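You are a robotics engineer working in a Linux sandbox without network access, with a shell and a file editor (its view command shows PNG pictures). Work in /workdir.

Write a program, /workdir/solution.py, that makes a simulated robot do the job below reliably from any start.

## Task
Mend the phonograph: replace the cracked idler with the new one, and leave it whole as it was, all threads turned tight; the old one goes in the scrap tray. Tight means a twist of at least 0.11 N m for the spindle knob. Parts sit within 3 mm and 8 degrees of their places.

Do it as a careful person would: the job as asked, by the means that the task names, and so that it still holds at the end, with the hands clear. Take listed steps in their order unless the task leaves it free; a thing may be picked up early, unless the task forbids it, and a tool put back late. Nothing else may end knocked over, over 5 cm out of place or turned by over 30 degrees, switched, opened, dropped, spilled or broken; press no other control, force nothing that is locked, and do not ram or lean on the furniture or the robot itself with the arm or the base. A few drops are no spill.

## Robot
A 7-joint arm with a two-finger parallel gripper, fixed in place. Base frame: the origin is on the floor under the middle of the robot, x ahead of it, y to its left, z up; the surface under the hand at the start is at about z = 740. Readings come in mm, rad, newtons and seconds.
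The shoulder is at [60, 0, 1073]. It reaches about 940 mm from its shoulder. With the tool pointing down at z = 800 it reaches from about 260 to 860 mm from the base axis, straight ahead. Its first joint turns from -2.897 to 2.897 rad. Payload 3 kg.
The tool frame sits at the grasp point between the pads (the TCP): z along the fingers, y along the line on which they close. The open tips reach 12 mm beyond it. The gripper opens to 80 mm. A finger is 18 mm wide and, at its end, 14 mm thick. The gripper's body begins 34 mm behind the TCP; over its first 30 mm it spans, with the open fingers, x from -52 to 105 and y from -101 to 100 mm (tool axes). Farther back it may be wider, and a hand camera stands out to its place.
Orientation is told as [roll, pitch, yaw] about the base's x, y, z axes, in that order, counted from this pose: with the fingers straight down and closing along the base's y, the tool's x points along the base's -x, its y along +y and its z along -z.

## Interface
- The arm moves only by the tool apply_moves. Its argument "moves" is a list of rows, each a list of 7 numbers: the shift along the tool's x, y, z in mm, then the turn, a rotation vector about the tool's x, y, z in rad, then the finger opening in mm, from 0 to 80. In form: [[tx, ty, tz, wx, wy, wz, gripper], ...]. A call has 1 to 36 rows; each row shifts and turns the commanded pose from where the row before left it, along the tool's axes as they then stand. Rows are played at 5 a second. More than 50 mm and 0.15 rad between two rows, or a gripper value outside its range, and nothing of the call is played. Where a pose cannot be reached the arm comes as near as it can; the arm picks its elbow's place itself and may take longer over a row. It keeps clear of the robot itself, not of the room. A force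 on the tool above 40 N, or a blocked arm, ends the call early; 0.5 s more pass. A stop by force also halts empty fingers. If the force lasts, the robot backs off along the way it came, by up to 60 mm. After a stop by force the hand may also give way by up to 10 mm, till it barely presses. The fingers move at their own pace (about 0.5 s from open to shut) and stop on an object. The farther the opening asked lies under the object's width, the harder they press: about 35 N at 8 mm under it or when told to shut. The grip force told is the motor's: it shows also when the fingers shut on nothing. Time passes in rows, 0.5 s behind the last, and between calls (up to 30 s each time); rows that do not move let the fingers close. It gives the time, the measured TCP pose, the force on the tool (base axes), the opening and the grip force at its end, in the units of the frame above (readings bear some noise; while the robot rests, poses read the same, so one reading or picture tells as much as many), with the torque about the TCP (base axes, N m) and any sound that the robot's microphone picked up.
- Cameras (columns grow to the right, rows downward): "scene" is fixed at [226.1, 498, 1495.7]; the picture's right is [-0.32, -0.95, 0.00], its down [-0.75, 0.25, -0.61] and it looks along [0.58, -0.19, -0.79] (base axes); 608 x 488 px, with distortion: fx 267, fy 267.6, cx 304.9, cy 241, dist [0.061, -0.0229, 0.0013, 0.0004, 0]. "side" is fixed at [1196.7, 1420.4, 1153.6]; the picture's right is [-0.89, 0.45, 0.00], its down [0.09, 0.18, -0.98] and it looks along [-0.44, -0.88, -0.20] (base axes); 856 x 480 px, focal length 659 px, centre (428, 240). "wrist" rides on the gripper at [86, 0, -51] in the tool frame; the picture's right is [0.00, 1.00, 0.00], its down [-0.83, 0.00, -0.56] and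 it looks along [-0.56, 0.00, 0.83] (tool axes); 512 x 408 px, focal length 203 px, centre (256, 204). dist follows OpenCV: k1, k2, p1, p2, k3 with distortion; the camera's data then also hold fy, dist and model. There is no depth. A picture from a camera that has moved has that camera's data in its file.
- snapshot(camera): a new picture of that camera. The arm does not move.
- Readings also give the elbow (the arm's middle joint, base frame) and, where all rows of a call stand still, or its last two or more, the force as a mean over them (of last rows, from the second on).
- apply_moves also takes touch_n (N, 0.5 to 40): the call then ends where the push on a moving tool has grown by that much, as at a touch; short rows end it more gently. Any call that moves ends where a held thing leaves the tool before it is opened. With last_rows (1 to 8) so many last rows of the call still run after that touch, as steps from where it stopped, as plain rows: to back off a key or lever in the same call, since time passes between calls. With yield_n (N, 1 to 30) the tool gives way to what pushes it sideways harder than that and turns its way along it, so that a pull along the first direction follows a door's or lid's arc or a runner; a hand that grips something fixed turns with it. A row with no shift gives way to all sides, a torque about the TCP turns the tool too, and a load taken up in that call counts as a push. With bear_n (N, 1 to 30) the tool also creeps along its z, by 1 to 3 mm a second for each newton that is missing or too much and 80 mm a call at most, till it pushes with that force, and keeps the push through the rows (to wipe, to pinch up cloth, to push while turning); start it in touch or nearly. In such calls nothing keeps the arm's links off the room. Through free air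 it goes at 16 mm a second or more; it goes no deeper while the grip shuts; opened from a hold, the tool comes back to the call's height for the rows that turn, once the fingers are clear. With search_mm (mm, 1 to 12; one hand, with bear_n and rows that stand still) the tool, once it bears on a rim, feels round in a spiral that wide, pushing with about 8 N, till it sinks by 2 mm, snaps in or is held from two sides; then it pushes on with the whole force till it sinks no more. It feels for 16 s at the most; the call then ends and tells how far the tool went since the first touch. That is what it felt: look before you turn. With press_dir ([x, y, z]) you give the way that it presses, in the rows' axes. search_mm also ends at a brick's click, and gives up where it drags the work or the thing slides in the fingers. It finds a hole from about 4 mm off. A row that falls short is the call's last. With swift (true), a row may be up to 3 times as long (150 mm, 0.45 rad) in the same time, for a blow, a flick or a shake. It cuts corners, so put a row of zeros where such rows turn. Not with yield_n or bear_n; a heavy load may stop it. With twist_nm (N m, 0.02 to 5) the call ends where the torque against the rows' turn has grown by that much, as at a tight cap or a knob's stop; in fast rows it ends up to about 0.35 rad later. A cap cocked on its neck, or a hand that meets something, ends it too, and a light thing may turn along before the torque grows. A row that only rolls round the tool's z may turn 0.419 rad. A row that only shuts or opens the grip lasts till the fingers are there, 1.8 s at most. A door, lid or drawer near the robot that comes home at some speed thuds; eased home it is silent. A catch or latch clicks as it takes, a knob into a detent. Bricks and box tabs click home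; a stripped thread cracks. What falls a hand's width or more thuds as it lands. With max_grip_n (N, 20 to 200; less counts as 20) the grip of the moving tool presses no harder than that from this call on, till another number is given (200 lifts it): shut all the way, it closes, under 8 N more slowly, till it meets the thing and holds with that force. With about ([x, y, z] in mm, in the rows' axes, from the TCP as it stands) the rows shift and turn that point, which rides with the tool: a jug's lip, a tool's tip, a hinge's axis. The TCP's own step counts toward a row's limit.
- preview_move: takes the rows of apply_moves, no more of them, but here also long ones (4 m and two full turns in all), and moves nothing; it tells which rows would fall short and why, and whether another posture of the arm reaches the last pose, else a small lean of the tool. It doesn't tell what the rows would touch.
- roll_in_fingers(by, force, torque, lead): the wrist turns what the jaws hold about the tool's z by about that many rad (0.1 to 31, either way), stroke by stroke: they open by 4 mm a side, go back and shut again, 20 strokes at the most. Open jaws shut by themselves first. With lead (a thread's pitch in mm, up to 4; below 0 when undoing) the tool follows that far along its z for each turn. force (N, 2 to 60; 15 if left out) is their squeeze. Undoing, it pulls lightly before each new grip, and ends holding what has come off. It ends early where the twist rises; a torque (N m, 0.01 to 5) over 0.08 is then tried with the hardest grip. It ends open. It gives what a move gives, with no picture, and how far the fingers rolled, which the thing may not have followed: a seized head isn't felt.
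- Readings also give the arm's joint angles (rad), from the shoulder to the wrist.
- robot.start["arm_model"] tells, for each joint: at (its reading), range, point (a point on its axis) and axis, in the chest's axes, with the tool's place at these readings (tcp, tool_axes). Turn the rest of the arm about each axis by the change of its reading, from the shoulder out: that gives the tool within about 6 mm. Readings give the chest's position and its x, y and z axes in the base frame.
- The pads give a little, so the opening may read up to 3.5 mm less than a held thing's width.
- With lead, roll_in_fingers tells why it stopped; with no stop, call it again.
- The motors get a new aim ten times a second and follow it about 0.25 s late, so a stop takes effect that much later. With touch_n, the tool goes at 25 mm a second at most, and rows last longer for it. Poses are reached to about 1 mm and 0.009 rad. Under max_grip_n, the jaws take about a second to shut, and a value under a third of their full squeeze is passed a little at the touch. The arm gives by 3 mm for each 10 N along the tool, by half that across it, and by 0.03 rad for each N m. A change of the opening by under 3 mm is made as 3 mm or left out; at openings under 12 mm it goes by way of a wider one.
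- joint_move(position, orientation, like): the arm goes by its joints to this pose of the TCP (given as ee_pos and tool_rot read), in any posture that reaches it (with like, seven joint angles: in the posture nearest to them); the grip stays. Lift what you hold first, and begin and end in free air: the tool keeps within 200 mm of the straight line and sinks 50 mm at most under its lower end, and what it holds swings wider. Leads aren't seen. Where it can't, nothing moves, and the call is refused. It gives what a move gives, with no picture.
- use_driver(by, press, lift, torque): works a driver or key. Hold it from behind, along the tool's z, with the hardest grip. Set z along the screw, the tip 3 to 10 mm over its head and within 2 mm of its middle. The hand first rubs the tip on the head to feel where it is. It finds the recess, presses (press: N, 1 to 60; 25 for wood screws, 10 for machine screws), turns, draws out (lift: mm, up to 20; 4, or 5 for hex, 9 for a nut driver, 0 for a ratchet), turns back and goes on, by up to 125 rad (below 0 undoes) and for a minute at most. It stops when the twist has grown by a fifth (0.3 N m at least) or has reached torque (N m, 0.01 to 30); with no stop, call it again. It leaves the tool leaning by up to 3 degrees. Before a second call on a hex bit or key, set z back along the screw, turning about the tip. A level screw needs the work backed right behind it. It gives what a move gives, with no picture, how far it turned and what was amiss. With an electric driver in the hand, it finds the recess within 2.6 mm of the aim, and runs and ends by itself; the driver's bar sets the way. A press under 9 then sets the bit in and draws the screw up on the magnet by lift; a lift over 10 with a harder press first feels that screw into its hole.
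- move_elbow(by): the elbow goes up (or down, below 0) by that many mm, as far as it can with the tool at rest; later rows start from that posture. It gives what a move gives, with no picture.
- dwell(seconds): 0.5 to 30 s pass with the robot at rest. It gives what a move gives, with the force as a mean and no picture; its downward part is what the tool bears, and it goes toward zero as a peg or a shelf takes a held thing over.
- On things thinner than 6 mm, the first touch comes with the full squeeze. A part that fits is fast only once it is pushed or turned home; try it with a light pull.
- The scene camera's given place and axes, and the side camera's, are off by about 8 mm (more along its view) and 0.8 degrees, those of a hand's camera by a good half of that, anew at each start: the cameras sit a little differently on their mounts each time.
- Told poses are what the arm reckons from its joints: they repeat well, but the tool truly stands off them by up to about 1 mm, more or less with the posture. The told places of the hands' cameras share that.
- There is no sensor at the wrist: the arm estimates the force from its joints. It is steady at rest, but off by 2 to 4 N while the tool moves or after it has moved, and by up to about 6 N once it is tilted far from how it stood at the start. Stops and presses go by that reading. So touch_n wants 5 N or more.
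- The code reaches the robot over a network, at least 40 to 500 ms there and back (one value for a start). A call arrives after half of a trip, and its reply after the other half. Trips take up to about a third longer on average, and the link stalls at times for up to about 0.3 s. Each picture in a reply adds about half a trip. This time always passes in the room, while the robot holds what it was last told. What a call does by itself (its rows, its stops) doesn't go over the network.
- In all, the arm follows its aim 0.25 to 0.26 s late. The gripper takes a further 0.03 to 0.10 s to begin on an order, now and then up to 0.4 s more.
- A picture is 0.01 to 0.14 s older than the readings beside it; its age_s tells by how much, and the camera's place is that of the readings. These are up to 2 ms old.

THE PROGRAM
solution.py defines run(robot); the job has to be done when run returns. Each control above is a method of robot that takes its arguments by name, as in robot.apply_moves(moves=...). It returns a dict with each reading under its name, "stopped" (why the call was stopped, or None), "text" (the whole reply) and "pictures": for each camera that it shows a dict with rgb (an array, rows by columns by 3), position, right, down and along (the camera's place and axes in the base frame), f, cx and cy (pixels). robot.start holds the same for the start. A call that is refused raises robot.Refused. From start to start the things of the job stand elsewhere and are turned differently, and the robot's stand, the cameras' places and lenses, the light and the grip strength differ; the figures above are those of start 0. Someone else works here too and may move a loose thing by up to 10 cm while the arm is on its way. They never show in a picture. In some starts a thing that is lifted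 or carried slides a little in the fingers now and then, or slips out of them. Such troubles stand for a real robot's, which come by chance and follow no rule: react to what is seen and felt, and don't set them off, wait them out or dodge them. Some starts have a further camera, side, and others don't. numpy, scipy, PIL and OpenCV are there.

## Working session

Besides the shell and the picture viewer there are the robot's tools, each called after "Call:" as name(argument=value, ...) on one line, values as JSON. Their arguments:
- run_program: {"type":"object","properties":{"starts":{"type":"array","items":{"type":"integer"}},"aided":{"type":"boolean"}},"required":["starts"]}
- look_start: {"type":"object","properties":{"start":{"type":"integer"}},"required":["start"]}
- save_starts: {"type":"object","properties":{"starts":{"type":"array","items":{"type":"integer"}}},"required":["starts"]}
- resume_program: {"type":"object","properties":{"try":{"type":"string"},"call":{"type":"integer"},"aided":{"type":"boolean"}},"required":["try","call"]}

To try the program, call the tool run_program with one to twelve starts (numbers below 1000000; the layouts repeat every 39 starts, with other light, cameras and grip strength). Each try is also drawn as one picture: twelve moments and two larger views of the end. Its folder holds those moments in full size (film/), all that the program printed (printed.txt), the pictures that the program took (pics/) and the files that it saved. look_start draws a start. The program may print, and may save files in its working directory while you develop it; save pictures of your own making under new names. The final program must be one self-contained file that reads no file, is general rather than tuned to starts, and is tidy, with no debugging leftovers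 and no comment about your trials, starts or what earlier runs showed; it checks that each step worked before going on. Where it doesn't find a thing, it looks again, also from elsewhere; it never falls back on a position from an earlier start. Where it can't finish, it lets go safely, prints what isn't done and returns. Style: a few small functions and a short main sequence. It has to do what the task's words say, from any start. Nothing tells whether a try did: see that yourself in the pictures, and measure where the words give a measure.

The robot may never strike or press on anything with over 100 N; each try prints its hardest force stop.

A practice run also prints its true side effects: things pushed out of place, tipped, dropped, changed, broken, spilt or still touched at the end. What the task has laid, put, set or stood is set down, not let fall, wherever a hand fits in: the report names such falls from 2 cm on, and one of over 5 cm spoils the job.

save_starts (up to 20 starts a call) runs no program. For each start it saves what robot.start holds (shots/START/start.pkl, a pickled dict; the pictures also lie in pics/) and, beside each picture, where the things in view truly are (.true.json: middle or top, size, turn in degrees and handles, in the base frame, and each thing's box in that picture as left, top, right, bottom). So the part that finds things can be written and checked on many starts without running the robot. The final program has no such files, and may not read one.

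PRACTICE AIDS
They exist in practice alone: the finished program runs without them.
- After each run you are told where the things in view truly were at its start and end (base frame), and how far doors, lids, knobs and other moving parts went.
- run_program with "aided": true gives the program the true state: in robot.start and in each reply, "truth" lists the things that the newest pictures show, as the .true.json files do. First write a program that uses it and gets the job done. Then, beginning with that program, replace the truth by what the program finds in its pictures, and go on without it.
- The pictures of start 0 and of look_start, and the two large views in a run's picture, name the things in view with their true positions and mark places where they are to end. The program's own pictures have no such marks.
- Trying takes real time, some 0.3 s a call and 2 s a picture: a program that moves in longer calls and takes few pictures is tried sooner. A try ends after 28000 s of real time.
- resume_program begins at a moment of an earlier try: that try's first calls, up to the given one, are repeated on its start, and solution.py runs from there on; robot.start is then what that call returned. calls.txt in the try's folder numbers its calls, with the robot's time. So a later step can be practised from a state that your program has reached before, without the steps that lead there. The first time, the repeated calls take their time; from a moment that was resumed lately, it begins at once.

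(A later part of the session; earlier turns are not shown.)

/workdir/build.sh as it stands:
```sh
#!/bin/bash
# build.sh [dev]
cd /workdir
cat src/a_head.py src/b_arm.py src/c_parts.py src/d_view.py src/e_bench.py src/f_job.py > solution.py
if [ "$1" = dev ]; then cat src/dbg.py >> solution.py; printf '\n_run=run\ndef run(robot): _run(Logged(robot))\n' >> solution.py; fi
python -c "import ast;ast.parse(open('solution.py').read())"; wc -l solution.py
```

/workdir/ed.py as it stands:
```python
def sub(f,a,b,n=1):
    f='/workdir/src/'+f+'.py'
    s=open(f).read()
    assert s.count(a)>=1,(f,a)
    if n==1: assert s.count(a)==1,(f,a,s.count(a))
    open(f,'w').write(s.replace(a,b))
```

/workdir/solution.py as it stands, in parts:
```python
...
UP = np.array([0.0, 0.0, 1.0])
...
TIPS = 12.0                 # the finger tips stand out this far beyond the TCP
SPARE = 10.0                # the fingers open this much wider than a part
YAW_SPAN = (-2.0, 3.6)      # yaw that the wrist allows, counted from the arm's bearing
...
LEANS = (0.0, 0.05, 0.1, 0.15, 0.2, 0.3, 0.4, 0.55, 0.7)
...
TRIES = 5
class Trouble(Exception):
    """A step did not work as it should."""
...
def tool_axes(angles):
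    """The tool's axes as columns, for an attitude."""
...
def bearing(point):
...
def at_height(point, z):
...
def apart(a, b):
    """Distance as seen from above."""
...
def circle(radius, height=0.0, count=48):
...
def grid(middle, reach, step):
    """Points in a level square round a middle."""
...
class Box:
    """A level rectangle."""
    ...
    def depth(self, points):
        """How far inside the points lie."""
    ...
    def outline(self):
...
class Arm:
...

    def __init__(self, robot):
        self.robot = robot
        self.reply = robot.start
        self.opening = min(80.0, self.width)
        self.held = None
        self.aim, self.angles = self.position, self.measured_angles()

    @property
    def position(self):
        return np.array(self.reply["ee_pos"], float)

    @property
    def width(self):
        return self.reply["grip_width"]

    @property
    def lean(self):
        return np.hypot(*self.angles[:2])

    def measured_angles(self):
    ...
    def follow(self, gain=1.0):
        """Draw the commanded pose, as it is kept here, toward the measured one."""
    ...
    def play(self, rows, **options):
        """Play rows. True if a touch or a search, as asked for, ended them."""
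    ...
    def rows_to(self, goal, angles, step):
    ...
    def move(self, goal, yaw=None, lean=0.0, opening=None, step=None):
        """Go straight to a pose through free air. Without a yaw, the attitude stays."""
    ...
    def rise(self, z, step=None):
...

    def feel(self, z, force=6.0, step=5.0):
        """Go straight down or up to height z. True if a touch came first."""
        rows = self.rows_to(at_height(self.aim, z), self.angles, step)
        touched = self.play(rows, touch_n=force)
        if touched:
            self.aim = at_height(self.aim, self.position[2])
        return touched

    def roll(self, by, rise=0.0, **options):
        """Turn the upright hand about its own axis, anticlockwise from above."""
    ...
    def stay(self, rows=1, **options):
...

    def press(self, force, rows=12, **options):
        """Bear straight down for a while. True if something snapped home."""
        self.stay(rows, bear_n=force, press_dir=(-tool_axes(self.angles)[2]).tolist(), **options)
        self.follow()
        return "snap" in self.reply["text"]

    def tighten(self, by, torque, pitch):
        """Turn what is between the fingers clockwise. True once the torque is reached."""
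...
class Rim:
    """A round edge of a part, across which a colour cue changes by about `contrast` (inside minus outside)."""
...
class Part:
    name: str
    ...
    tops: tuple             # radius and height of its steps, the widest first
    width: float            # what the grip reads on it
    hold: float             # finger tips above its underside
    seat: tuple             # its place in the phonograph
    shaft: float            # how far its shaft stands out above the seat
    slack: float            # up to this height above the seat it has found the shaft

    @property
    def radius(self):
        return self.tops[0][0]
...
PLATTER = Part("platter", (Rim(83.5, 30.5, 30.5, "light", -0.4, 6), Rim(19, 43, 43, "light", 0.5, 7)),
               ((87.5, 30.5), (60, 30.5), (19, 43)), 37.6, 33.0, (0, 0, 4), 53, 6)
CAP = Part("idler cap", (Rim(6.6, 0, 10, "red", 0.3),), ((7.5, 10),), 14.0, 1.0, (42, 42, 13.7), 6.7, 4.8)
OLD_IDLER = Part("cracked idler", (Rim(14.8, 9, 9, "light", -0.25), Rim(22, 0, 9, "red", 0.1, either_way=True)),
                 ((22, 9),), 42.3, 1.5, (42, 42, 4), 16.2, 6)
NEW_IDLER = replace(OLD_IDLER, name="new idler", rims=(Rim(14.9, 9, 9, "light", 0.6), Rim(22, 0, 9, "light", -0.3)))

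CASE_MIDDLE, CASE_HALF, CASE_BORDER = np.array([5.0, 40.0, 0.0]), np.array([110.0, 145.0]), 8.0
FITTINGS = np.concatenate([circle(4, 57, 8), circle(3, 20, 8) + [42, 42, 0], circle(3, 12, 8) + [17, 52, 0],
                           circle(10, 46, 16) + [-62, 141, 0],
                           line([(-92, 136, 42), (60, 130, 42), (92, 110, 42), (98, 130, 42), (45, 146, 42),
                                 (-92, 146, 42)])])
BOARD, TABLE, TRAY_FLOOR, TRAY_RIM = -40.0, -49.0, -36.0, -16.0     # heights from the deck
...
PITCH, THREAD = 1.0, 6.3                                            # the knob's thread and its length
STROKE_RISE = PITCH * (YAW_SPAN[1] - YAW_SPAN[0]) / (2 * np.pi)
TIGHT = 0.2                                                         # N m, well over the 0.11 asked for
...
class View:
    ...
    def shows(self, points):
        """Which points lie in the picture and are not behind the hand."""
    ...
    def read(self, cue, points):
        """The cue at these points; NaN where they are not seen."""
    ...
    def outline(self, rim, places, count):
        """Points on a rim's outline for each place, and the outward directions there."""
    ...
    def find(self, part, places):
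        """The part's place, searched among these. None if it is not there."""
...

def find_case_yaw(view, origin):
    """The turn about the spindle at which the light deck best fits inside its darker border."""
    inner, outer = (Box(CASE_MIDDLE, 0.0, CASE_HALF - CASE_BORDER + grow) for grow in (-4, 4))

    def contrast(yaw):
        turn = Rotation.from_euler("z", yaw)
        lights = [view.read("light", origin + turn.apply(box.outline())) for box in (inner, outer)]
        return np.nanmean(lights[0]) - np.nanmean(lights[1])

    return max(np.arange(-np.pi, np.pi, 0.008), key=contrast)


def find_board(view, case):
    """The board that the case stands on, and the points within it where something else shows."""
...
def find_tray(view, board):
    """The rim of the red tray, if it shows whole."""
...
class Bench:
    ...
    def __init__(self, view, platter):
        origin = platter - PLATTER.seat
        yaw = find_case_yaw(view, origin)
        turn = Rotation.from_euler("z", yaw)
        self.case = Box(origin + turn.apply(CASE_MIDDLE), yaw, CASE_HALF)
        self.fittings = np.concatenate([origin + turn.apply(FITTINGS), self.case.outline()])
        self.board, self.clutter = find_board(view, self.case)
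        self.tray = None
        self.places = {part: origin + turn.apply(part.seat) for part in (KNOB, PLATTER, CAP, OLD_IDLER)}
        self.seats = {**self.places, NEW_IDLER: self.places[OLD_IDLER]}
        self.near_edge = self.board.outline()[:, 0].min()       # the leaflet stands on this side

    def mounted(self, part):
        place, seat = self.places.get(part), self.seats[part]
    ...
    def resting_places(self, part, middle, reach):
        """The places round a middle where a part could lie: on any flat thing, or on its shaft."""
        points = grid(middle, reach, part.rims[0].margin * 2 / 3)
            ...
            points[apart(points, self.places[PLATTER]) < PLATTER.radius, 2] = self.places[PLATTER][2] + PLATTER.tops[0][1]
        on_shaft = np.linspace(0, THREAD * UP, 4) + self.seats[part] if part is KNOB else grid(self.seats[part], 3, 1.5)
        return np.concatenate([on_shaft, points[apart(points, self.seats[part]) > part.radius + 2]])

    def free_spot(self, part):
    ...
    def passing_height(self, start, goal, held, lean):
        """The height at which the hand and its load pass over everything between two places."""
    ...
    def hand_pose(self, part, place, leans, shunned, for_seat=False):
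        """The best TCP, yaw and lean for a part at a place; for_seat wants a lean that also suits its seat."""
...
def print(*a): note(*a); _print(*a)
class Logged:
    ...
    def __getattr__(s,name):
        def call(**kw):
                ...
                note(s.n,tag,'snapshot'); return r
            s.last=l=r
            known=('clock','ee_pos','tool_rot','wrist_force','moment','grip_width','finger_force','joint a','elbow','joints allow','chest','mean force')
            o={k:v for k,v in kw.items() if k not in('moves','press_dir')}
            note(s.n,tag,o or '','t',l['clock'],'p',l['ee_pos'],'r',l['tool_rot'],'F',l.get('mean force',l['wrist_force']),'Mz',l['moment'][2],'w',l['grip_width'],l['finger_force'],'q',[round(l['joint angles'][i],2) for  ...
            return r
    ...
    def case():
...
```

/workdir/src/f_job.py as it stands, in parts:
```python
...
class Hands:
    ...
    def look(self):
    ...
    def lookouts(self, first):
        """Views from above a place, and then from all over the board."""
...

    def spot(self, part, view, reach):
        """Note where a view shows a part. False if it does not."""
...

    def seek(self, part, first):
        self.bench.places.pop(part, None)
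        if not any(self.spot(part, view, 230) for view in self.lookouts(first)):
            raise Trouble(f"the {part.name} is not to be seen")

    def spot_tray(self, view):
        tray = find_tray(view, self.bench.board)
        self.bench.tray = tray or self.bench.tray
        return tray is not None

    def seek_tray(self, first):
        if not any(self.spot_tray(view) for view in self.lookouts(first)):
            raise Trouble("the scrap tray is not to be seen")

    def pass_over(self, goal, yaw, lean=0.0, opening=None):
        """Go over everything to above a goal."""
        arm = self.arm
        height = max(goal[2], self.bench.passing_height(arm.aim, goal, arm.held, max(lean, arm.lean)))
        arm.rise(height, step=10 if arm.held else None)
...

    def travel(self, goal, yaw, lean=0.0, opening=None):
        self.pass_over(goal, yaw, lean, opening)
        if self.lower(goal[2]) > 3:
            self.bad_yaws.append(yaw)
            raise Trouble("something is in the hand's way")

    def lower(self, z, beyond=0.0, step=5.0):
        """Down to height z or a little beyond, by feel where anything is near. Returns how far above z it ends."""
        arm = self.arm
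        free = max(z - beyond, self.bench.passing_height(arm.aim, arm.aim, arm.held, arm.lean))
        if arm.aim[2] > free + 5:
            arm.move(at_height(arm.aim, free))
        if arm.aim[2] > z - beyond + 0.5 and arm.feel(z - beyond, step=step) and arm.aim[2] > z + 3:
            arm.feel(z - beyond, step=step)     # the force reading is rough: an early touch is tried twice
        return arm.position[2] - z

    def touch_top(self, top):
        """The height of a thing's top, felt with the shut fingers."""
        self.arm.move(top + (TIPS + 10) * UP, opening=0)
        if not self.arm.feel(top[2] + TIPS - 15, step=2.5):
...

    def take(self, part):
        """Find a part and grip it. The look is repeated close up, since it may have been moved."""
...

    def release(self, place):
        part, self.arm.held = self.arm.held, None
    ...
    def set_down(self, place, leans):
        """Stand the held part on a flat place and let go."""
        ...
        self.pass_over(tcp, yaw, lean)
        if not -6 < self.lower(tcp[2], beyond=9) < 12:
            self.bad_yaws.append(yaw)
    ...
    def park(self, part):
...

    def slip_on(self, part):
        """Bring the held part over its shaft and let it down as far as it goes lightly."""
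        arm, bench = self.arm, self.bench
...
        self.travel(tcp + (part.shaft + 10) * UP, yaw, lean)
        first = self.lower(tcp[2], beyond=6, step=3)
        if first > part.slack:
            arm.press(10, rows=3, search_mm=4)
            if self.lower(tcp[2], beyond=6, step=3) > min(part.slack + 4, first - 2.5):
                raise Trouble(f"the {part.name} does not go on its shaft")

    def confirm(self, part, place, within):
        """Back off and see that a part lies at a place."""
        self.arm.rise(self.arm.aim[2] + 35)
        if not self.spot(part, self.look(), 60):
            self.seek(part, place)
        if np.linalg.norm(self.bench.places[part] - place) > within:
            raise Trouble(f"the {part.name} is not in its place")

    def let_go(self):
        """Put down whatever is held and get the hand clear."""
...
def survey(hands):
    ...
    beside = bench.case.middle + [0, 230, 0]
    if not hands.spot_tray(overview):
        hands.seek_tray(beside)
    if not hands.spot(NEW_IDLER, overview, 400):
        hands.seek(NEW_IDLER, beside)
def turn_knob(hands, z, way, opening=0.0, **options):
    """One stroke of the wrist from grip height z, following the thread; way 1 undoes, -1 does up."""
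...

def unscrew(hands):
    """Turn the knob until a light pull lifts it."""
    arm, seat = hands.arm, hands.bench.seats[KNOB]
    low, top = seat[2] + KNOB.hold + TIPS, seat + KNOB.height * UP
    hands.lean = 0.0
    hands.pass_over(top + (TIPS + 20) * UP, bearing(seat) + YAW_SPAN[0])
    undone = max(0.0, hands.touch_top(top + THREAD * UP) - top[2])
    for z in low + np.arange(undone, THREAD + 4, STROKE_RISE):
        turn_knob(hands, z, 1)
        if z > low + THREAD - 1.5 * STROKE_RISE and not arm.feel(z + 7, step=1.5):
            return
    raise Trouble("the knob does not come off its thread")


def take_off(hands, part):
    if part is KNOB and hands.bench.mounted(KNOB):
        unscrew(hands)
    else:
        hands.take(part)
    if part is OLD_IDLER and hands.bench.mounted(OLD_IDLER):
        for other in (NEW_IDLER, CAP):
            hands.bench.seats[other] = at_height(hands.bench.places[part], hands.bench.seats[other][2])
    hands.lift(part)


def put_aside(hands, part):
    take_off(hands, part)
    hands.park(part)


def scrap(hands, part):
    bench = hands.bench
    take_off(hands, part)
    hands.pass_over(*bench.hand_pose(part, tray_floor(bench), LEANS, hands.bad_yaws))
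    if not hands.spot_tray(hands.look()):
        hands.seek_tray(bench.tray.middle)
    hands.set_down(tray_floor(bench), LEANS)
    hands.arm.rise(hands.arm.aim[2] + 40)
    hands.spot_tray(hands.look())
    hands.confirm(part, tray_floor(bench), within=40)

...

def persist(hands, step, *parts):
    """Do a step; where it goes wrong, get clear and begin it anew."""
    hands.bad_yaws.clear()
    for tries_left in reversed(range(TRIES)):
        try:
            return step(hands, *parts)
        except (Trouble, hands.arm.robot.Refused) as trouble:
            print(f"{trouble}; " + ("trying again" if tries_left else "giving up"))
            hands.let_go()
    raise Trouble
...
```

```bash
cd /workdir && python - <<'EOF'
from ed import sub
# ---- arm
sub('b_arm','''    def feel(self, z, force=6.0, step=5.0):
        """Go straight down or up to height z. True if a touch came first."""
        rows = self.rows_to(at_height(self.aim, z), self.angles, step)
        touched = self.play(rows, touch_n=force)
''','''    def feel(self, z, force=6.0, step=5.0, over=None):
        """Go straight down or up to height z, first lining up over a place. True if a touch came first."""
        rows = [] if over is None else self.rows_to(at_height(over, self.aim[2]), self.angles, step)
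        touched = self.play(rows + self.rows_to(at_height(self.aim, z), self.angles, step), touch_n=force)
''')
sub('b_arm','''    def press(self, force, rows=12, **options):
        """Bear straight down for a while. True if something snapped home."""
        self.stay(rows, bear_n=force, press_dir=(-tool_axes(self.angles)[2]).tolist(), **options)
        self.follow()
        return "snap" in self.reply["text"]
''','''    def pull(self, by):
        """Draw the hand up. False, and back down, if what it grips holds fast."""
        start, weight = self.aim, self.reply["wrist_force"][2]
        self.play(self.rows_to(start + by * UP, self.angles, 8))
        fast = self.reply["wrist_force"][2] < weight - 11
        if fast:
            self.play(self.rows_to(start, self.angles, 2))
        return not fast

    def press(self, force):
        """Press straight down with this force. True if something snapped home."""
        self.feel(self.aim[2] - 28, force, step=1)
        return "snap" in self.reply["text"]

    def search(self):
        """Bear down lightly and feel round for a hole."""
        self.stay(3, bear_n=10, search_mm=4, press_dir=(-tool_axes(self.angles)[2]).tolist())
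        self.follow()
''')
# ---- parts
sub('c_parts','''
CASE_MIDDLE,''','''PARTS = (KNOB, PLATTER, CAP, OLD_IDLER, NEW_IDLER)
BEARING = Part("spindle's bearing", (Rim(11.2, 0, 4, "warm", 0.5), Rim(11.2, 0, 4, "light", -0.2)), ((11, 4),))

CASE_MIDDLE,''')
sub('c_parts','''    width: float            # what the grip reads on it
    hold: float             # finger tips above its underside
    seat: tuple             # its place in the phonograph
    shaft: float            # how far its shaft stands out above the seat
    slack: float            # up to this height above the seat it has found the shaft
''','''    width: float = 0.0      # what the grip reads on it
    hold: float = 0.0       # finger tips above its underside
    seat: tuple = (0, 0, 0)  # its place in the phonograph
    shaft: float = 0.0      # how far its shaft stands out above the seat
    slack: float = 0.0      # up to this height above the seat it has found the shaft
''')
# ---- bench
sub('e_bench','''def find_case_yaw(view, origin):
    """The turn about the spindle at which the light deck best fits inside its darker border."""
    inner, outer = (Box(CASE_MIDDLE, 0.0, CASE_HALF - CASE_BORDER + grow) for grow in (-4, 4))

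    def contrast(yaw):
        turn = Rotation.from_euler("z", yaw)
        lights = [view.read("light", origin + turn.apply(box.outline())) for box in (inner, outer)]
        return np.nanmean(lights[0]) - np.nanmean(lights[1])

    return max(np.arange(-np.pi, np.pi, 0.008), key=contrast)
''','''def find_case_yaw(view, origin, yaws):
    """The turn about the spindle at which the light deck best fits inside its darker border."""
    outlines = [Box(CASE_MIDDLE, 0.0, CASE_HALF - CASE_BORDER + grow).outline() for grow in (-4, -1.5, 1.5, 4)]

    def contrast(yaw):
        turn = Rotation.from_euler("z", yaw)
        return np.dot([1, 2, -2, -1], [np.nanmean(view.read("light", origin + turn.apply(line))) for line in outlines])

    return max(yaws, key=contrast)
''')
sub('e_bench','''        origin = platter - PLATTER.seat
        yaw = find_case_yaw(view, origin)
        turn = Rotation.from_euler("z", yaw)
        self.case = Box(origin + turn.apply(CASE_MIDDLE), yaw, CASE_HALF)
        self.fittings = np.concatenate([origin + turn.apply(FITTINGS), self.case.outline()])
        self.board, self.clutter = find_board(view, self.case)
        self.tray = None
        self.places = {part: origin + turn.apply(part.seat) for part in (KNOB, PLATTER, CAP, OLD_IDLER)}
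        self.seats = {**self.places, NEW_IDLER: self.places[OLD_IDLER]}
        self.near_edge = self.board.outline()[:, 0].min()       # the leaflet stands on this side
''','''        self.places, self.tray = {}, None
        self.note_case(view, platter - PLATTER.seat, np.arange(-np.pi, np.pi, 0.008))
        self.places = {part: self.seats[part] for part in (KNOB, PLATTER, CAP, OLD_IDLER)}
        self.board, self.clutter = find_board(view, self.case)
        self.near_edge = self.board.outline()[:, 0].min()       # the leaflet stands on this side

    def note_case(self, view, origin, yaws):
        """Put the case round this foot of the spindle; what is mounted goes with it."""
        mounted = list(filter(self.mounted, self.places))
        yaw = find_case_yaw(view, origin, yaws)
        turn = Rotation.from_euler("z", yaw)
        self.origin, self.case = origin, Box(origin + turn.apply(CASE_MIDDLE), yaw, CASE_HALF)
        self.fittings = np.concatenate([origin + turn.apply(FITTINGS), self.case.outline()])
        self.seats = {part: origin + turn.apply(part.seat) for part in PARTS}
        self.places.update({part: self.seats[part] for part in mounted})

    def spot_case(self, view):
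        """The case is light and may slide: follow it by its platter or, with that off, by the spindle's bearing."""
        mark = PLATTER if self.mounted(PLATTER) else BEARING
        expected = self.origin + mark.seat
        for reach in (12, 130) if view.shows(expected + circle(mark.radius)).mean() > 0.7 else ():
            place = view.find(mark, grid(expected, reach, mark.rims[0].margin * 2 / 3))
            if place is not None:
                return self.note_case(view, place - mark.seat, self.case.yaw + np.arange(-1, 1, 0.005) * reach / 200)

    def spot(self, part, view, reach):
        """Note where a view shows a part: on its shaft, or lying within reach of the hand. False if it does not."""
        seat = self.seats[part]
        place = view.find(part, np.linspace(seat, seat + THREAD * UP, 4) if part is KNOB else grid(seat, 3, 1.5))
        if place is None:
            place = view.find(part, self.resting_places(part, view.tcp, reach))
        if place is None:
            return False
        self.places[part] = place
        if self.mounted(part) and part in (OLD_IDLER, NEW_IDLER):
            self.seats.update({other: at_height(place, self.seats[other][2]) for other in (NEW_IDLER, CAP)})
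        return True

    def spot_tray(self, view):
        tray = find_tray(view, self.board)
        self.tray = tray or self.tray
        return tray is not None
''')
sub('e_bench','''        """The places round a middle where a part could lie: on any flat thing, or on its shaft."""''','''        """The places round a middle where a part could lie."""''')
sub('e_bench','''        on_shaft = np.linspace(0, THREAD * UP, 4) + self.seats[part] if part is KNOB else grid(self.seats[part], 3, 1.5)
        return np.concatenate([on_shaft, points[apart(points, self.seats[part]) > part.radius + 2]])
''','''        return points[apart(points, self.seats[part]) > part.radius + 2]
''')
s=open('src/f_job.py').read()
a=s.index('    def spot(self, part, view, reach):'); b=s.index('    def pass_over(')
s=s[:a]+'''    def seek(self, part, first):
        self.bench.places.pop(part, None)
        if not any(self.bench.spot(part, view, 230) for view in self.lookouts(first)):
            raise Trouble(f"the {part.name} is not to be seen")

    def seek_tray(self, first):
        if not any(self.bench.spot_tray(view) for view in self.lookouts(first)):
            raise Trouble("the scrap tray is not to be seen")

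    def inspect(self, part):
        """Look at the part that should be under the hand, and seek it if it is not."""
        view = self.look()
        if self.bench.mounted(part):
            self.bench.spot_case(view)
        if not self.bench.spot(part, view, 120):
            self.seek(part, self.bench.places[part])

'''+s[b:]
a=s.index('    def travel('); b=s.index('    def touch_top(')
s=s[:a]+'''    def travel(self, goal, yaw, lean=0.0, opening=None):
        self.pass_over(goal, yaw, lean, opening)
        if self.lower(goal) > 3:
            self.bad_yaws.append(yaw)
            raise Trouble("something is in the hand's way")

    def lower(self, goal, beyond=0.0, step=5.0):
        """Down to a goal or a little beyond, by feel where anything is near. Returns how far above it that ends."""
        arm, z = self.arm, goal[2] - beyond
        free = max(z, self.bench.passing_height(goal, goal, arm.held, arm.lean))
        if arm.aim[2] > free + 5:
            arm.move(at_height(goal, free))
        if arm.aim[2] > z + 0.5:
            arm.follow(0.6)
            if arm.feel(z, step=step, over=goal) and arm.aim[2] > goal[2] + 3:
                arm.feel(z, step=step)      # the force reading is rough: an early touch is tried twice
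        return arm.position[2] - goal[2]

'''+s[b:]
a=s.index('    def take(self, part):'); b=s.index('    def release(')
s=s[:a]+'''    def approach(self, part):
        """Come over a part, ready to take it, and look again, since it may have been moved. Returns the TCP for it."""
        arm, bench = self.arm, self.bench
        if part not in bench.places:
            self.seek(part, arm.position)
        for _ in range(5):
            place = bench.places[part]
            tcp, yaw, self.lean = bench.hand_pose(part, place, LEANS, self.bad_yaws, for_seat=part is not KNOB)
            self.travel(tcp + 30 * UP, yaw, self.lean, part.width + SPARE)
            self.inspect(part)
            if np.linalg.norm(bench.places[part] - place) < 5 and apart(arm.aim, tcp) < 5:
                return tcp + bench.places[part] - place
        raise Trouble(f"the {part.name} keeps moving")

    def grip(self, part, tcp):
        arm = self.arm
        self.lower(tcp + 12 * UP)
        if self.lower(tcp) > 2.5:
            self.bad_yaws.append(arm.angles[2])
            raise Trouble(f"the fingers did not get round the {part.name}")
        arm.grip(0)
        if abs(arm.width - part.width) > 3:
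            raise Trouble(f"the fingers did not close on the {part.name}")

    def lift(self, part):
        """Lift the gripped part clear of what it was on."""
        arm = self.arm
        clear = arm.aim[2] + 10 + (part.shaft if self.bench.mounted(part) else 0)
        if not arm.pull(16):
            raise Trouble(f"the {part.name} does not come off")
        del self.bench.places[part]
        arm.held = part
        arm.rise(clear, step=6)

'''+s[b:]
a=s.index('    def slip_on(self, part):'); b=s.index('    def let_go(')
s=s[:a]+'''    def slip_on(self, part):
        """Bring the held part over its shaft and let it down as far as it goes lightly."""
        arm, bench = self.arm, self.bench
        tcp, yaw, lean = bench.hand_pose(part, bench.seats[part], [self.lean], self.bad_yaws)
        self.travel(tcp + (part.shaft + 6) * UP, yaw, lean)
        height, most = self.lower(tcp, beyond=6, step=3), part.slack
        if height > most:
            arm.search()
            height, most = self.lower(at_height(arm.aim, tcp[2]), beyond=6, step=3), min(most + 4, height - 2.5)
        if not -3 < height <= most:
            raise Trouble(f"the {part.name} does not go on its shaft")

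    def confirm(self, part):
        """Back off and see that a part is on its shaft."""
        self.arm.rise(self.arm.aim[2] + 35)
        self.inspect(part)
        if not self.bench.mounted(part):
            raise Trouble(f"the {part.name} is not in its place")

'''+s[b:]
a=s.index('def unscrew(hands):'); b=s.index('def persist(')
s=s[:a]+'''def unscrew(hands):
    """Turn the knob until a light pull lifts it."""
    arm, seat = hands.arm, hands.bench.seats[KNOB]
    low, top = seat[2] + KNOB.hold + TIPS, seat + KNOB.height * UP
    hands.lean = 0.0
    hands.pass_over(top + (TIPS + 20) * UP, bearing(seat) + YAW_SPAN[0])
    undone = max(0.0, hands.touch_top(top + THREAD * UP) - top[2])
    for z in low + np.arange(undone, THREAD + 4, STROKE_RISE):
        turn_knob(hands, z, 1)
        if z > low + THREAD - 1.5 * STROKE_RISE and not arm.feel(z + 7, step=1.5):
            return
    raise Trouble("the knob does not come off its thread")


def take(hands, part):
    tcp = hands.approach(part)
    if part is KNOB and hands.bench.mounted(KNOB):
        unscrew(hands)
    else:
        hands.grip(part, tcp)
    hands.lift(part)


def put_aside(hands, part):
    take(hands, part)
    hands.park(part)


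def scrap(hands, part):
    arm, bench = hands.arm, hands.bench
    take(hands, part)
    hands.pass_over(*bench.hand_pose(part, bench.tray_floor, LEANS, hands.bad_yaws))
    if not bench.spot_tray(hands.look()):
        hands.seek_tray(bench.tray.middle)
    hands.set_down(bench.tray_floor, LEANS)
    arm.rise(arm.aim[2] + 70)
    bench.spot_tray(hands.look())
    hands.inspect(part)
    if bench.tray.depth(bench.places[part]) < 15:
        raise Trouble(f"the {part.name} is not in the tray")


def put_on(hands, part):
    take(hands, part)
    hands.slip_on(part)
    hands.release(hands.bench.seats[part])
    hands.confirm(part)


def press_on(hands, part):
    """Put the cap on its post and press until it snaps home; if need be, once more with the shut fingers."""
    arm, bench = hands.arm, hands.bench
    if bench.mounted(part):
        hands.approach(part)
    if not bench.mounted(part):
        take(hands, part)
        hands.slip_on(part)
        snapped = arm.press(18) or arm.press(29)
        hands.release(bench.seats[part])
        hands.confirm(part)
        if snapped:
            return
    top = bench.seats[part] + part.height * UP
    hands.touch_top(top)
    arm.feel(top[2], step=2.5)
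    snapped = arm.press(33)
    arm.rise(top[2] + TIPS + 15)
    if not snapped and hands.touch_top(top) > top[2] + 1.2:
        raise Trouble("the cap does not snap home")


def screw_on(hands, part):
    """Start the knob on its thread, run it down with a light grip, and turn it tight."""
    arm, bench = hands.arm, hands.bench
    low = bench.seats[part][2] + part.hold + TIPS
    take(hands, part)
    if hands.lean:
        raise Trouble("the knob has to be taken with the hand upright")
    hands.slip_on(part)
    arm.roll(bearing(arm.aim) + YAW_SPAN[0] - arm.angles[2], bear_n=5)
    hands.release(bench.seats[part])
    hands.confirm(part)
    turn_knob(hands, low + THREAD, -1, bear_n=5)
    for z in np.arange(low + THREAD - STROKE_RISE, low + STROKE_RISE / 2, -STROKE_RISE):
        turn_knob(hands, z, -1, opening=part.width - 2)
    arm.grip(part.width + SPARE)
    arm.roll(2.7)
    arm.move(at_height(bench.seats[part], low), arm.angles[2])
    tight = any(arm.tighten(6.0, TIGHT, PITCH) for _ in range(4))
    arm.rise(low + 25)
    top = bench.seats[part] + part.height * UP
    if abs(hands.touch_top(top) - top[2]) > 1.5 or not tight:
        raise Trouble("the knob is not screwed down tight")


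'''+s[b:]
open('src/f_job.py','w').write(s)
sub('f_job','self.lower(tcp[2], beyond=9)','self.lower(tcp, beyond=9)')
sub('f_job','if not hands.spot_tray(overview):','if not bench.spot_tray(overview):')
sub('f_job','if not hands.spot(NEW_IDLER, overview, 400):','if not bench.spot(NEW_IDLER, overview, 400):')
sub('f_job','''    for tries_left in reversed(range(TRIES)):
        try:
            return step(hands, *parts)
        except (Trouble, hands.arm.robot.Refused) as trouble:
            print(f"{trouble}; " + ("trying again" if tries_left else "giving up"))
''','''    for attempt in range(1, TRIES + 1):
        try:
            if attempt > 1 and hands.bench:
                hands.bench.spot_case(next(hands.lookouts(hands.bench.origin)))
            return step(hands, *parts)
        except (Trouble, hands.arm.robot.Refused) as trouble:
            print(f"{trouble}; " + ("trying again" if attempt < TRIES else "giving up"))
''')
sub('e_bench','''    def mounted(self, part):''','''    @property
    def tray_floor(self):
        return self.tray.middle + (TRAY_FLOOR - TRAY_RIM) * UP

    def mounted(self, part):''')
# logger: wanted pose
sub('dbg',"            s.last=l=r\n","""            s.last=l=r
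            f=sys._getframe(1); me=f.f_locals.get('self'); err=(np.array(l['ee_pos'])-me.aim).round(1).tolist() if hasattr(me,'aim') else ''
""")
sub('dbg',"'p',l['ee_pos'],","'p',l['ee_pos'],'e',err,")
EOF
./build.sh dev; python -m pyflakes solution.py 2>&1 | head
```

```text
960 solution.py
python3.13: No module named pyflakes
```

```bash
cd /workdir && ls && cat build.sh && ./build.sh dev && wc -l solution.py && cat src/a_head* src/b_arm* src/c_parts*
```

```text
armgeo.py
build.sh
cal0.py
cam.py
collect.py
crop.py
ed.py
fix0.npy
lg.sh
lib0.py
m0.npy
mont.py
mounts.pkl
pics
runs
shots
solution.py
src
src_018
start0
t.py
t1.py
t2.py
t3.py
t4.py
t5.py
t6.py
t7.py
t8.py
t9.py
tab.py
tr.py
vm.py
vt.py
#!/bin/bash
# build.sh [dev]
cd /workdir
cat src/a_head.py src/b_arm.py src/c_parts.py src/d_view.py src/e_bench.py src/f_job.py > solution.py
if [ "$1" = dev ]; then cat src/dbg.py >> solution.py; printf '\n_run=run\ndef run(robot): _run(Logged(robot))\n' >> solution.py; fi
python -c "import ast;ast.parse(open('solution.py').read())"; wc -l solution.py
960 solution.py
960 solution.py
"""Mend the phonograph: swap the cracked idler for the new one and close it up again.

Lengths are in mm, angles in rad, all in the robot's base frame. The place of a
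part is the middle of its underside.
"""
from contextlib import suppress
from dataclasses import dataclass, replace

import cv2
import numpy as np
from scipy.ndimage import map_coordinates
from scipy.optimize import least_squares
from scipy.spatial import KDTree
from scipy.spatial.transform import Rotation

UP = np.array([0.0, 0.0, 1.0])
SHOULDER = np.array([60.0, 0.0, 1073.0])
TIPS = 12.0                 # the finger tips stand out this far beyond the TCP
SPARE = 10.0                # the fingers open this much wider than a part
YAW_SPAN = (-2.0, 3.6)      # yaw that the wrist allows, counted from the arm's bearing
EASY_REACH = 695.0          # shoulder to wrist, with the elbow still well up
LEANS = (0.0, 0.05, 0.1, 0.15, 0.2, 0.3, 0.4, 0.55, 0.7)
TABLE_TOP = 740.0           # roughly; the heights that count are felt
LOOKOUT_HEIGHT = 1090.0
LOOKOUTS = ((620, 150), (620, -150), (480, 400), (480, -400))
TRIES = 5


class Trouble(Exception):
    """A step did not work as it should."""


def attitude(yaw, lean):
    """Tilts about the base's x and y, and the yaw. A lean tips the fingers toward the camera's side."""
    return np.array([-lean * np.sin(yaw), lean * np.cos(yaw), yaw])


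def tool_axes(angles):
    """The tool's axes as columns, for an attitude."""
    turn = Rotation.from_rotvec([*angles[:2], 0]) * Rotation.from_euler("z", angles[2])
    return turn.as_matrix() @ np.diag([-1.0, 1.0, -1.0])


def bearing(point):
    return np.arctan2(point[1], point[0] - SHOULDER[0])


def at_height(point, z):
    return np.array([point[0], point[1], z], float)


def apart(a, b):
    """Distance as seen from above."""
    return np.linalg.norm(np.asarray(a)[..., :2] - np.asarray(b)[..., :2], axis=-1)


def circle(radius, height=0.0, count=48):
    turn = np.linspace(0, 2 * np.pi, count, endpoint=False)
    return np.stack([radius * np.cos(turn), radius * np.sin(turn), np.full(count, height)], 1)


def grid(middle, reach, step):
    """Points in a level square round a middle."""
    ticks = np.arange(-reach, reach + step / 2, step)
    return np.stack([*np.meshgrid(ticks, ticks), np.zeros((len(ticks),) * 2)], -1).reshape(-1, 3) + middle


def line(corners):
    """Points along a line through these corners."""
    return np.concatenate([np.linspace(a, b, int(apart(a, b) / 4) + 2) for a, b in zip(corners, corners[1:])])


@dataclass
class Box:
    """A level rectangle."""
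    middle: np.ndarray
    yaw: float
    half: np.ndarray

    @classmethod
    def around(cls, points, z):
        middle, size, degrees = cv2.minAreaRect(points[:, :2].astype(np.float32))
        return cls(at_height(middle, z), np.radians(degrees), np.array(size) / 2)

    def depth(self, points):
        """How far inside the points lie."""
        local = Rotation.from_euler("z", -self.yaw).apply(points - self.middle)
        return (self.half - abs(local[..., :2])).min(-1)

    def outline(self):
        x, y = self.half
        corners = [(-x, -y, 0), (x, -y, 0), (x, y, 0), (-x, y, 0), (-x, -y, 0)]
        return self.middle + Rotation.from_euler("z", self.yaw).apply(line(corners))


# ---------------------------------------------------------------- the arm

class Arm:
    """Moves to absolute poses, keeping track of the commanded one."""

    def __init__(self, robot):
        self.robot = robot
        self.reply = robot.start
        self.opening = min(80.0, self.width)
        self.held = None
        self.aim, self.angles = self.position, self.measured_angles()

    @property
    def position(self):
        return np.array(self.reply["ee_pos"], float)

    @property
    def width(self):
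        return self.reply["grip_width"]

    @property
    def lean(self):
        return np.hypot(*self.angles[:2])

    def measured_angles(self):
        """The attitude, its yaw counted through as the wrist has turned."""
        turn = Rotation.from_euler("xyz", self.reply["tool_rot"])
        yaw = 2 * np.arctan2(*turn.as_quat()[2:])
        wound = bearing(self.position) - self.reply["joint angles"][6]
        yaw += 2 * np.pi * np.round((wound - yaw) / (2 * np.pi))
        return at_height((turn * Rotation.from_euler("z", -yaw)).as_rotvec(), yaw)

    def follow(self, gain=1.0):
        """Draw the commanded pose, as it is kept here, toward the measured one."""
        shift, turn = self.position - self.aim, self.measured_angles() - self.angles
        self.aim = self.aim + shift * np.where(abs(shift) > 2.0, 1.0, gain)
        self.angles = self.angles + turn * np.where(abs(turn) > 0.02, 1.0, gain)

    def play(self, rows, **options):
        """Play rows. True if a touch or a search, as asked for, ended them."""
        self.reply = self.robot.apply_moves(moves=np.array(rows, float).tolist(), **options)
        stop = self.reply["stopped"] or ""
        if "measured one" in stop:
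            self.follow()
        if self.held and ("left the tool" in stop or self.width < self.held.width - 4):
            part, self.held = self.held, None
            raise Trouble(f"the {part.name} slipped out of the fingers")
        if stop and not options:
            self.follow()
            raise Trouble(f"the arm was stopped ({stop})")
        return bool(stop)

    def rows_to(self, goal, angles, step):
        shift, turn = goal - self.aim, angles - self.angles
        count = int(max(1, np.ceil(np.linalg.norm(shift) / step), np.ceil(np.linalg.norm(turn) / 0.13)))
        axes = [tool_axes(self.angles + turn * i / count) for i in range(count + 1)]
        self.aim, self.angles = goal, angles
        return [[*(a.T @ shift / count), *Rotation.from_matrix(a.T @ b).as_rotvec(), self.opening]
                for a, b in zip(axes, axes[1:])]

    def move(self, goal, yaw=None, lean=0.0, opening=None, step=None):
        """Go straight to a pose through free air. Without a yaw, the attitude stays."""
        self.opening = self.opening if opening is None else opening
        angles = self.angles if yaw is None else attitude(yaw, lean)
        for _ in range(2):
            rows = self.rows_to(np.array(goal, float), angles, step or (25 if self.held else 45))
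            for first in range(0, len(rows), 36):
                self.play(rows[first:first + 36])
            self.follow(0.3)
            if np.linalg.norm(self.position - goal) < 2.5:
                return
        raise Trouble("a pose is out of reach")

    def rise(self, z, step=None):
        if self.aim[2] < z - 1:
            self.move(at_height(self.aim, z), step=step)

    def feel(self, z, force=6.0, step=5.0, over=None):
        """Go straight down or up to height z, first lining up over a place. True if a touch came first."""
        rows = [] if over is None else self.rows_to(at_height(over, self.aim[2]), self.angles, step)
        touched = self.play(rows + self.rows_to(at_height(self.aim, z), self.angles, step), touch_n=force)
        if touched:
            self.aim = at_height(self.aim, self.position[2])
        return touched

    def roll(self, by, rise=0.0, **options):
        """Turn the upright hand about its own axis, anticlockwise from above."""
        count = int(max(1, np.ceil(abs(by) / 0.417)))
        self.aim, self.angles = self.aim + rise * UP, self.angles + by * UP
        return self.play([[0, 0, -rise / count, 0, 0, -by / count, self.opening]] * count, **options)

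    def stay(self, rows=1, **options):
        return self.play([[0, 0, 0, 0, 0, 0, self.opening]] * rows, **options)

    def grip(self, opening):
        self.opening = opening
        self.stay()

    def pull(self, by):
        """Draw the hand up. False, and back down, if what it grips holds fast."""
        start, weight = self.aim, self.reply["wrist_force"][2]
        self.play(self.rows_to(start + by * UP, self.angles, 8))
        fast = self.reply["wrist_force"][2] < weight - 11
        if fast:
            self.play(self.rows_to(start, self.angles, 2))
        return not fast

    def press(self, force):
        """Press straight down with this force. True if something snapped home."""
        self.feel(self.aim[2] - 28, force, step=1)
        return "snap" in self.reply["text"]

    def search(self):
        """Bear down lightly and feel round for a hole."""
        self.stay(3, bear_n=10, search_mm=4, press_dir=(-tool_axes(self.angles)[2]).tolist())
        self.follow()

    def tighten(self, by, torque, pitch):
        """Turn what is between the fingers clockwise. True once the torque is reached."""
        self.reply = self.robot.roll_in_fingers(by=by, torque=torque, lead=pitch, force=30)
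        self.opening = self.width
        self.follow()
        return "torque asked" in self.reply["text"]

    def raise_elbow(self):
        self.reply = self.robot.move_elbow(by=100)


def wrist_of(tcp, axes):
    """Where the wrist joint is for a pose of the tool."""
    outward = np.array([np.cos(bearing(tcp)), np.sin(bearing(tcp)), -0.5])
    outward -= (outward @ axes[:, 2]) * axes[:, 2]
    return tcp - 207 * axes[:, 2] - 88 * outward / np.linalg.norm(outward)


def hand_clearance(tcp, axes, opening, obstacles):
    """The gap between the hand and the nearest obstacle; obstacles are points on tops."""
    inner = opening / 2
    boxes = np.array([[-9, 9, inner, inner + 14, TIPS],         # x from, to, |y| from, to, z of the underside
                      [-9, 9, inner, inner + 20, -3],
                      [-10, 10, inner, inner + 26, -11],
                      [-24, 24, 0, 102, -34],
                      [-52, 0, 0, 19, -46],
                      [0, 105, 0, 20, -47]])[:, :, None]
    x, y, z = ((obstacles - tcp) @ axes).T
    gaps = np.array([np.maximum(boxes[:, 0] - x, x - boxes[:, 1]),
                     np.maximum(boxes[:, 2] - abs(y), abs(y) - boxes[:, 3]), z - boxes[:, 4]])
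    return (np.linalg.norm(np.maximum(gaps, 0), axis=0) + np.minimum(gaps.max(0), 0)).min(initial=np.inf)


# ---------------------------------------------------------------- the parts

@dataclass(frozen=True)
class Rim:
    """A round edge of a part, across which a colour cue changes by about `contrast` (inside minus outside)."""
    radius: float
    low: float
    high: float
    cue: str
    contrast: float
    margin: float = 3.0
    either_way: bool = False


@dataclass(frozen=True)
class Part:
    name: str
    rims: tuple             # the first one is used for measuring
    tops: tuple             # radius and height of its steps, the widest first
    width: float = 0.0      # what the grip reads on it
    hold: float = 0.0       # finger tips above its underside
    seat: tuple = (0, 0, 0)  # its place in the phonograph
    shaft: float = 0.0      # how far its shaft stands out above the seat
    slack: float = 0.0      # up to this height above the seat it has found the shaft

    @property
    def radius(self):
        return self.tops[0][0]

    @property
    def height(self):
        return self.tops[-1][1]


# Places in the phonograph count from where the spindle meets the deck; y runs toward the tone arm.
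KNOB = Part("spindle knob", (Rim(13.2, 16, 16, "light", 0.25),), ((14, 16),), 27.0, 4.5, (0, 0, 47.4), 9.6, 7.9)
PLATTER = Part("platter", (Rim(83.5, 30.5, 30.5, "light", -0.4, 6), Rim(19, 43, 43, "light", 0.5, 7)),
               ((87.5, 30.5), (60, 30.5), (19, 43)), 37.6, 33.0, (0, 0, 4), 53, 6)
CAP = Part("idler cap", (Rim(6.6, 0, 10, "red", 0.3),), ((7.5, 10),), 14.0, 1.0, (42, 42, 13.7), 6.7, 4.8)
OLD_IDLER = Part("cracked idler", (Rim(14.8, 9, 9, "light", -0.25), Rim(22, 0, 9, "red", 0.1, either_way=True)),
                 ((22, 9),), 42.3, 1.5, (42, 42, 4), 16.2, 6)
NEW_IDLER = replace(OLD_IDLER, name="new idler", rims=(Rim(14.9, 9, 9, "light", 0.6), Rim(22, 0, 9, "light", -0.3)))
PARTS = (KNOB, PLATTER, CAP, OLD_IDLER, NEW_IDLER)
BEARING = Part("spindle's bearing", (Rim(11.2, 0, 4, "warm", 0.5), Rim(11.2, 0, 4, "light", -0.2)), ((11, 4),))

CASE_MIDDLE, CASE_HALF, CASE_BORDER = np.array([5.0, 40.0, 0.0]), np.array([110.0, 145.0]), 8.0
FITTINGS = np.concatenate([circle(4, 57, 8), circle(3, 20, 8) + [42, 42, 0], circle(3, 12, 8) + [17, 52, 0],
                           circle(10, 46, 16) + [-62, 141, 0],
                           line([(-92, 136, 42), (60, 130, 42), (92, 110, 42), (98, 130, 42), (45, 146, 42),
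                                 (-92, 146, 42)])])
BOARD, TABLE, TRAY_FLOOR, TRAY_RIM = -40.0, -49.0, -36.0, -16.0     # heights from the deck
TRAY_HALF = np.array([45.0, 55.0])
PITCH, THREAD = 1.0, 6.3                                            # the knob's thread and its length
STROKE_RISE = PITCH * (YAW_SPAN[1] - YAW_SPAN[0]) / (2 * np.pi)
TIGHT = 0.2                                                         # N m, well over the 0.11 asked for
```

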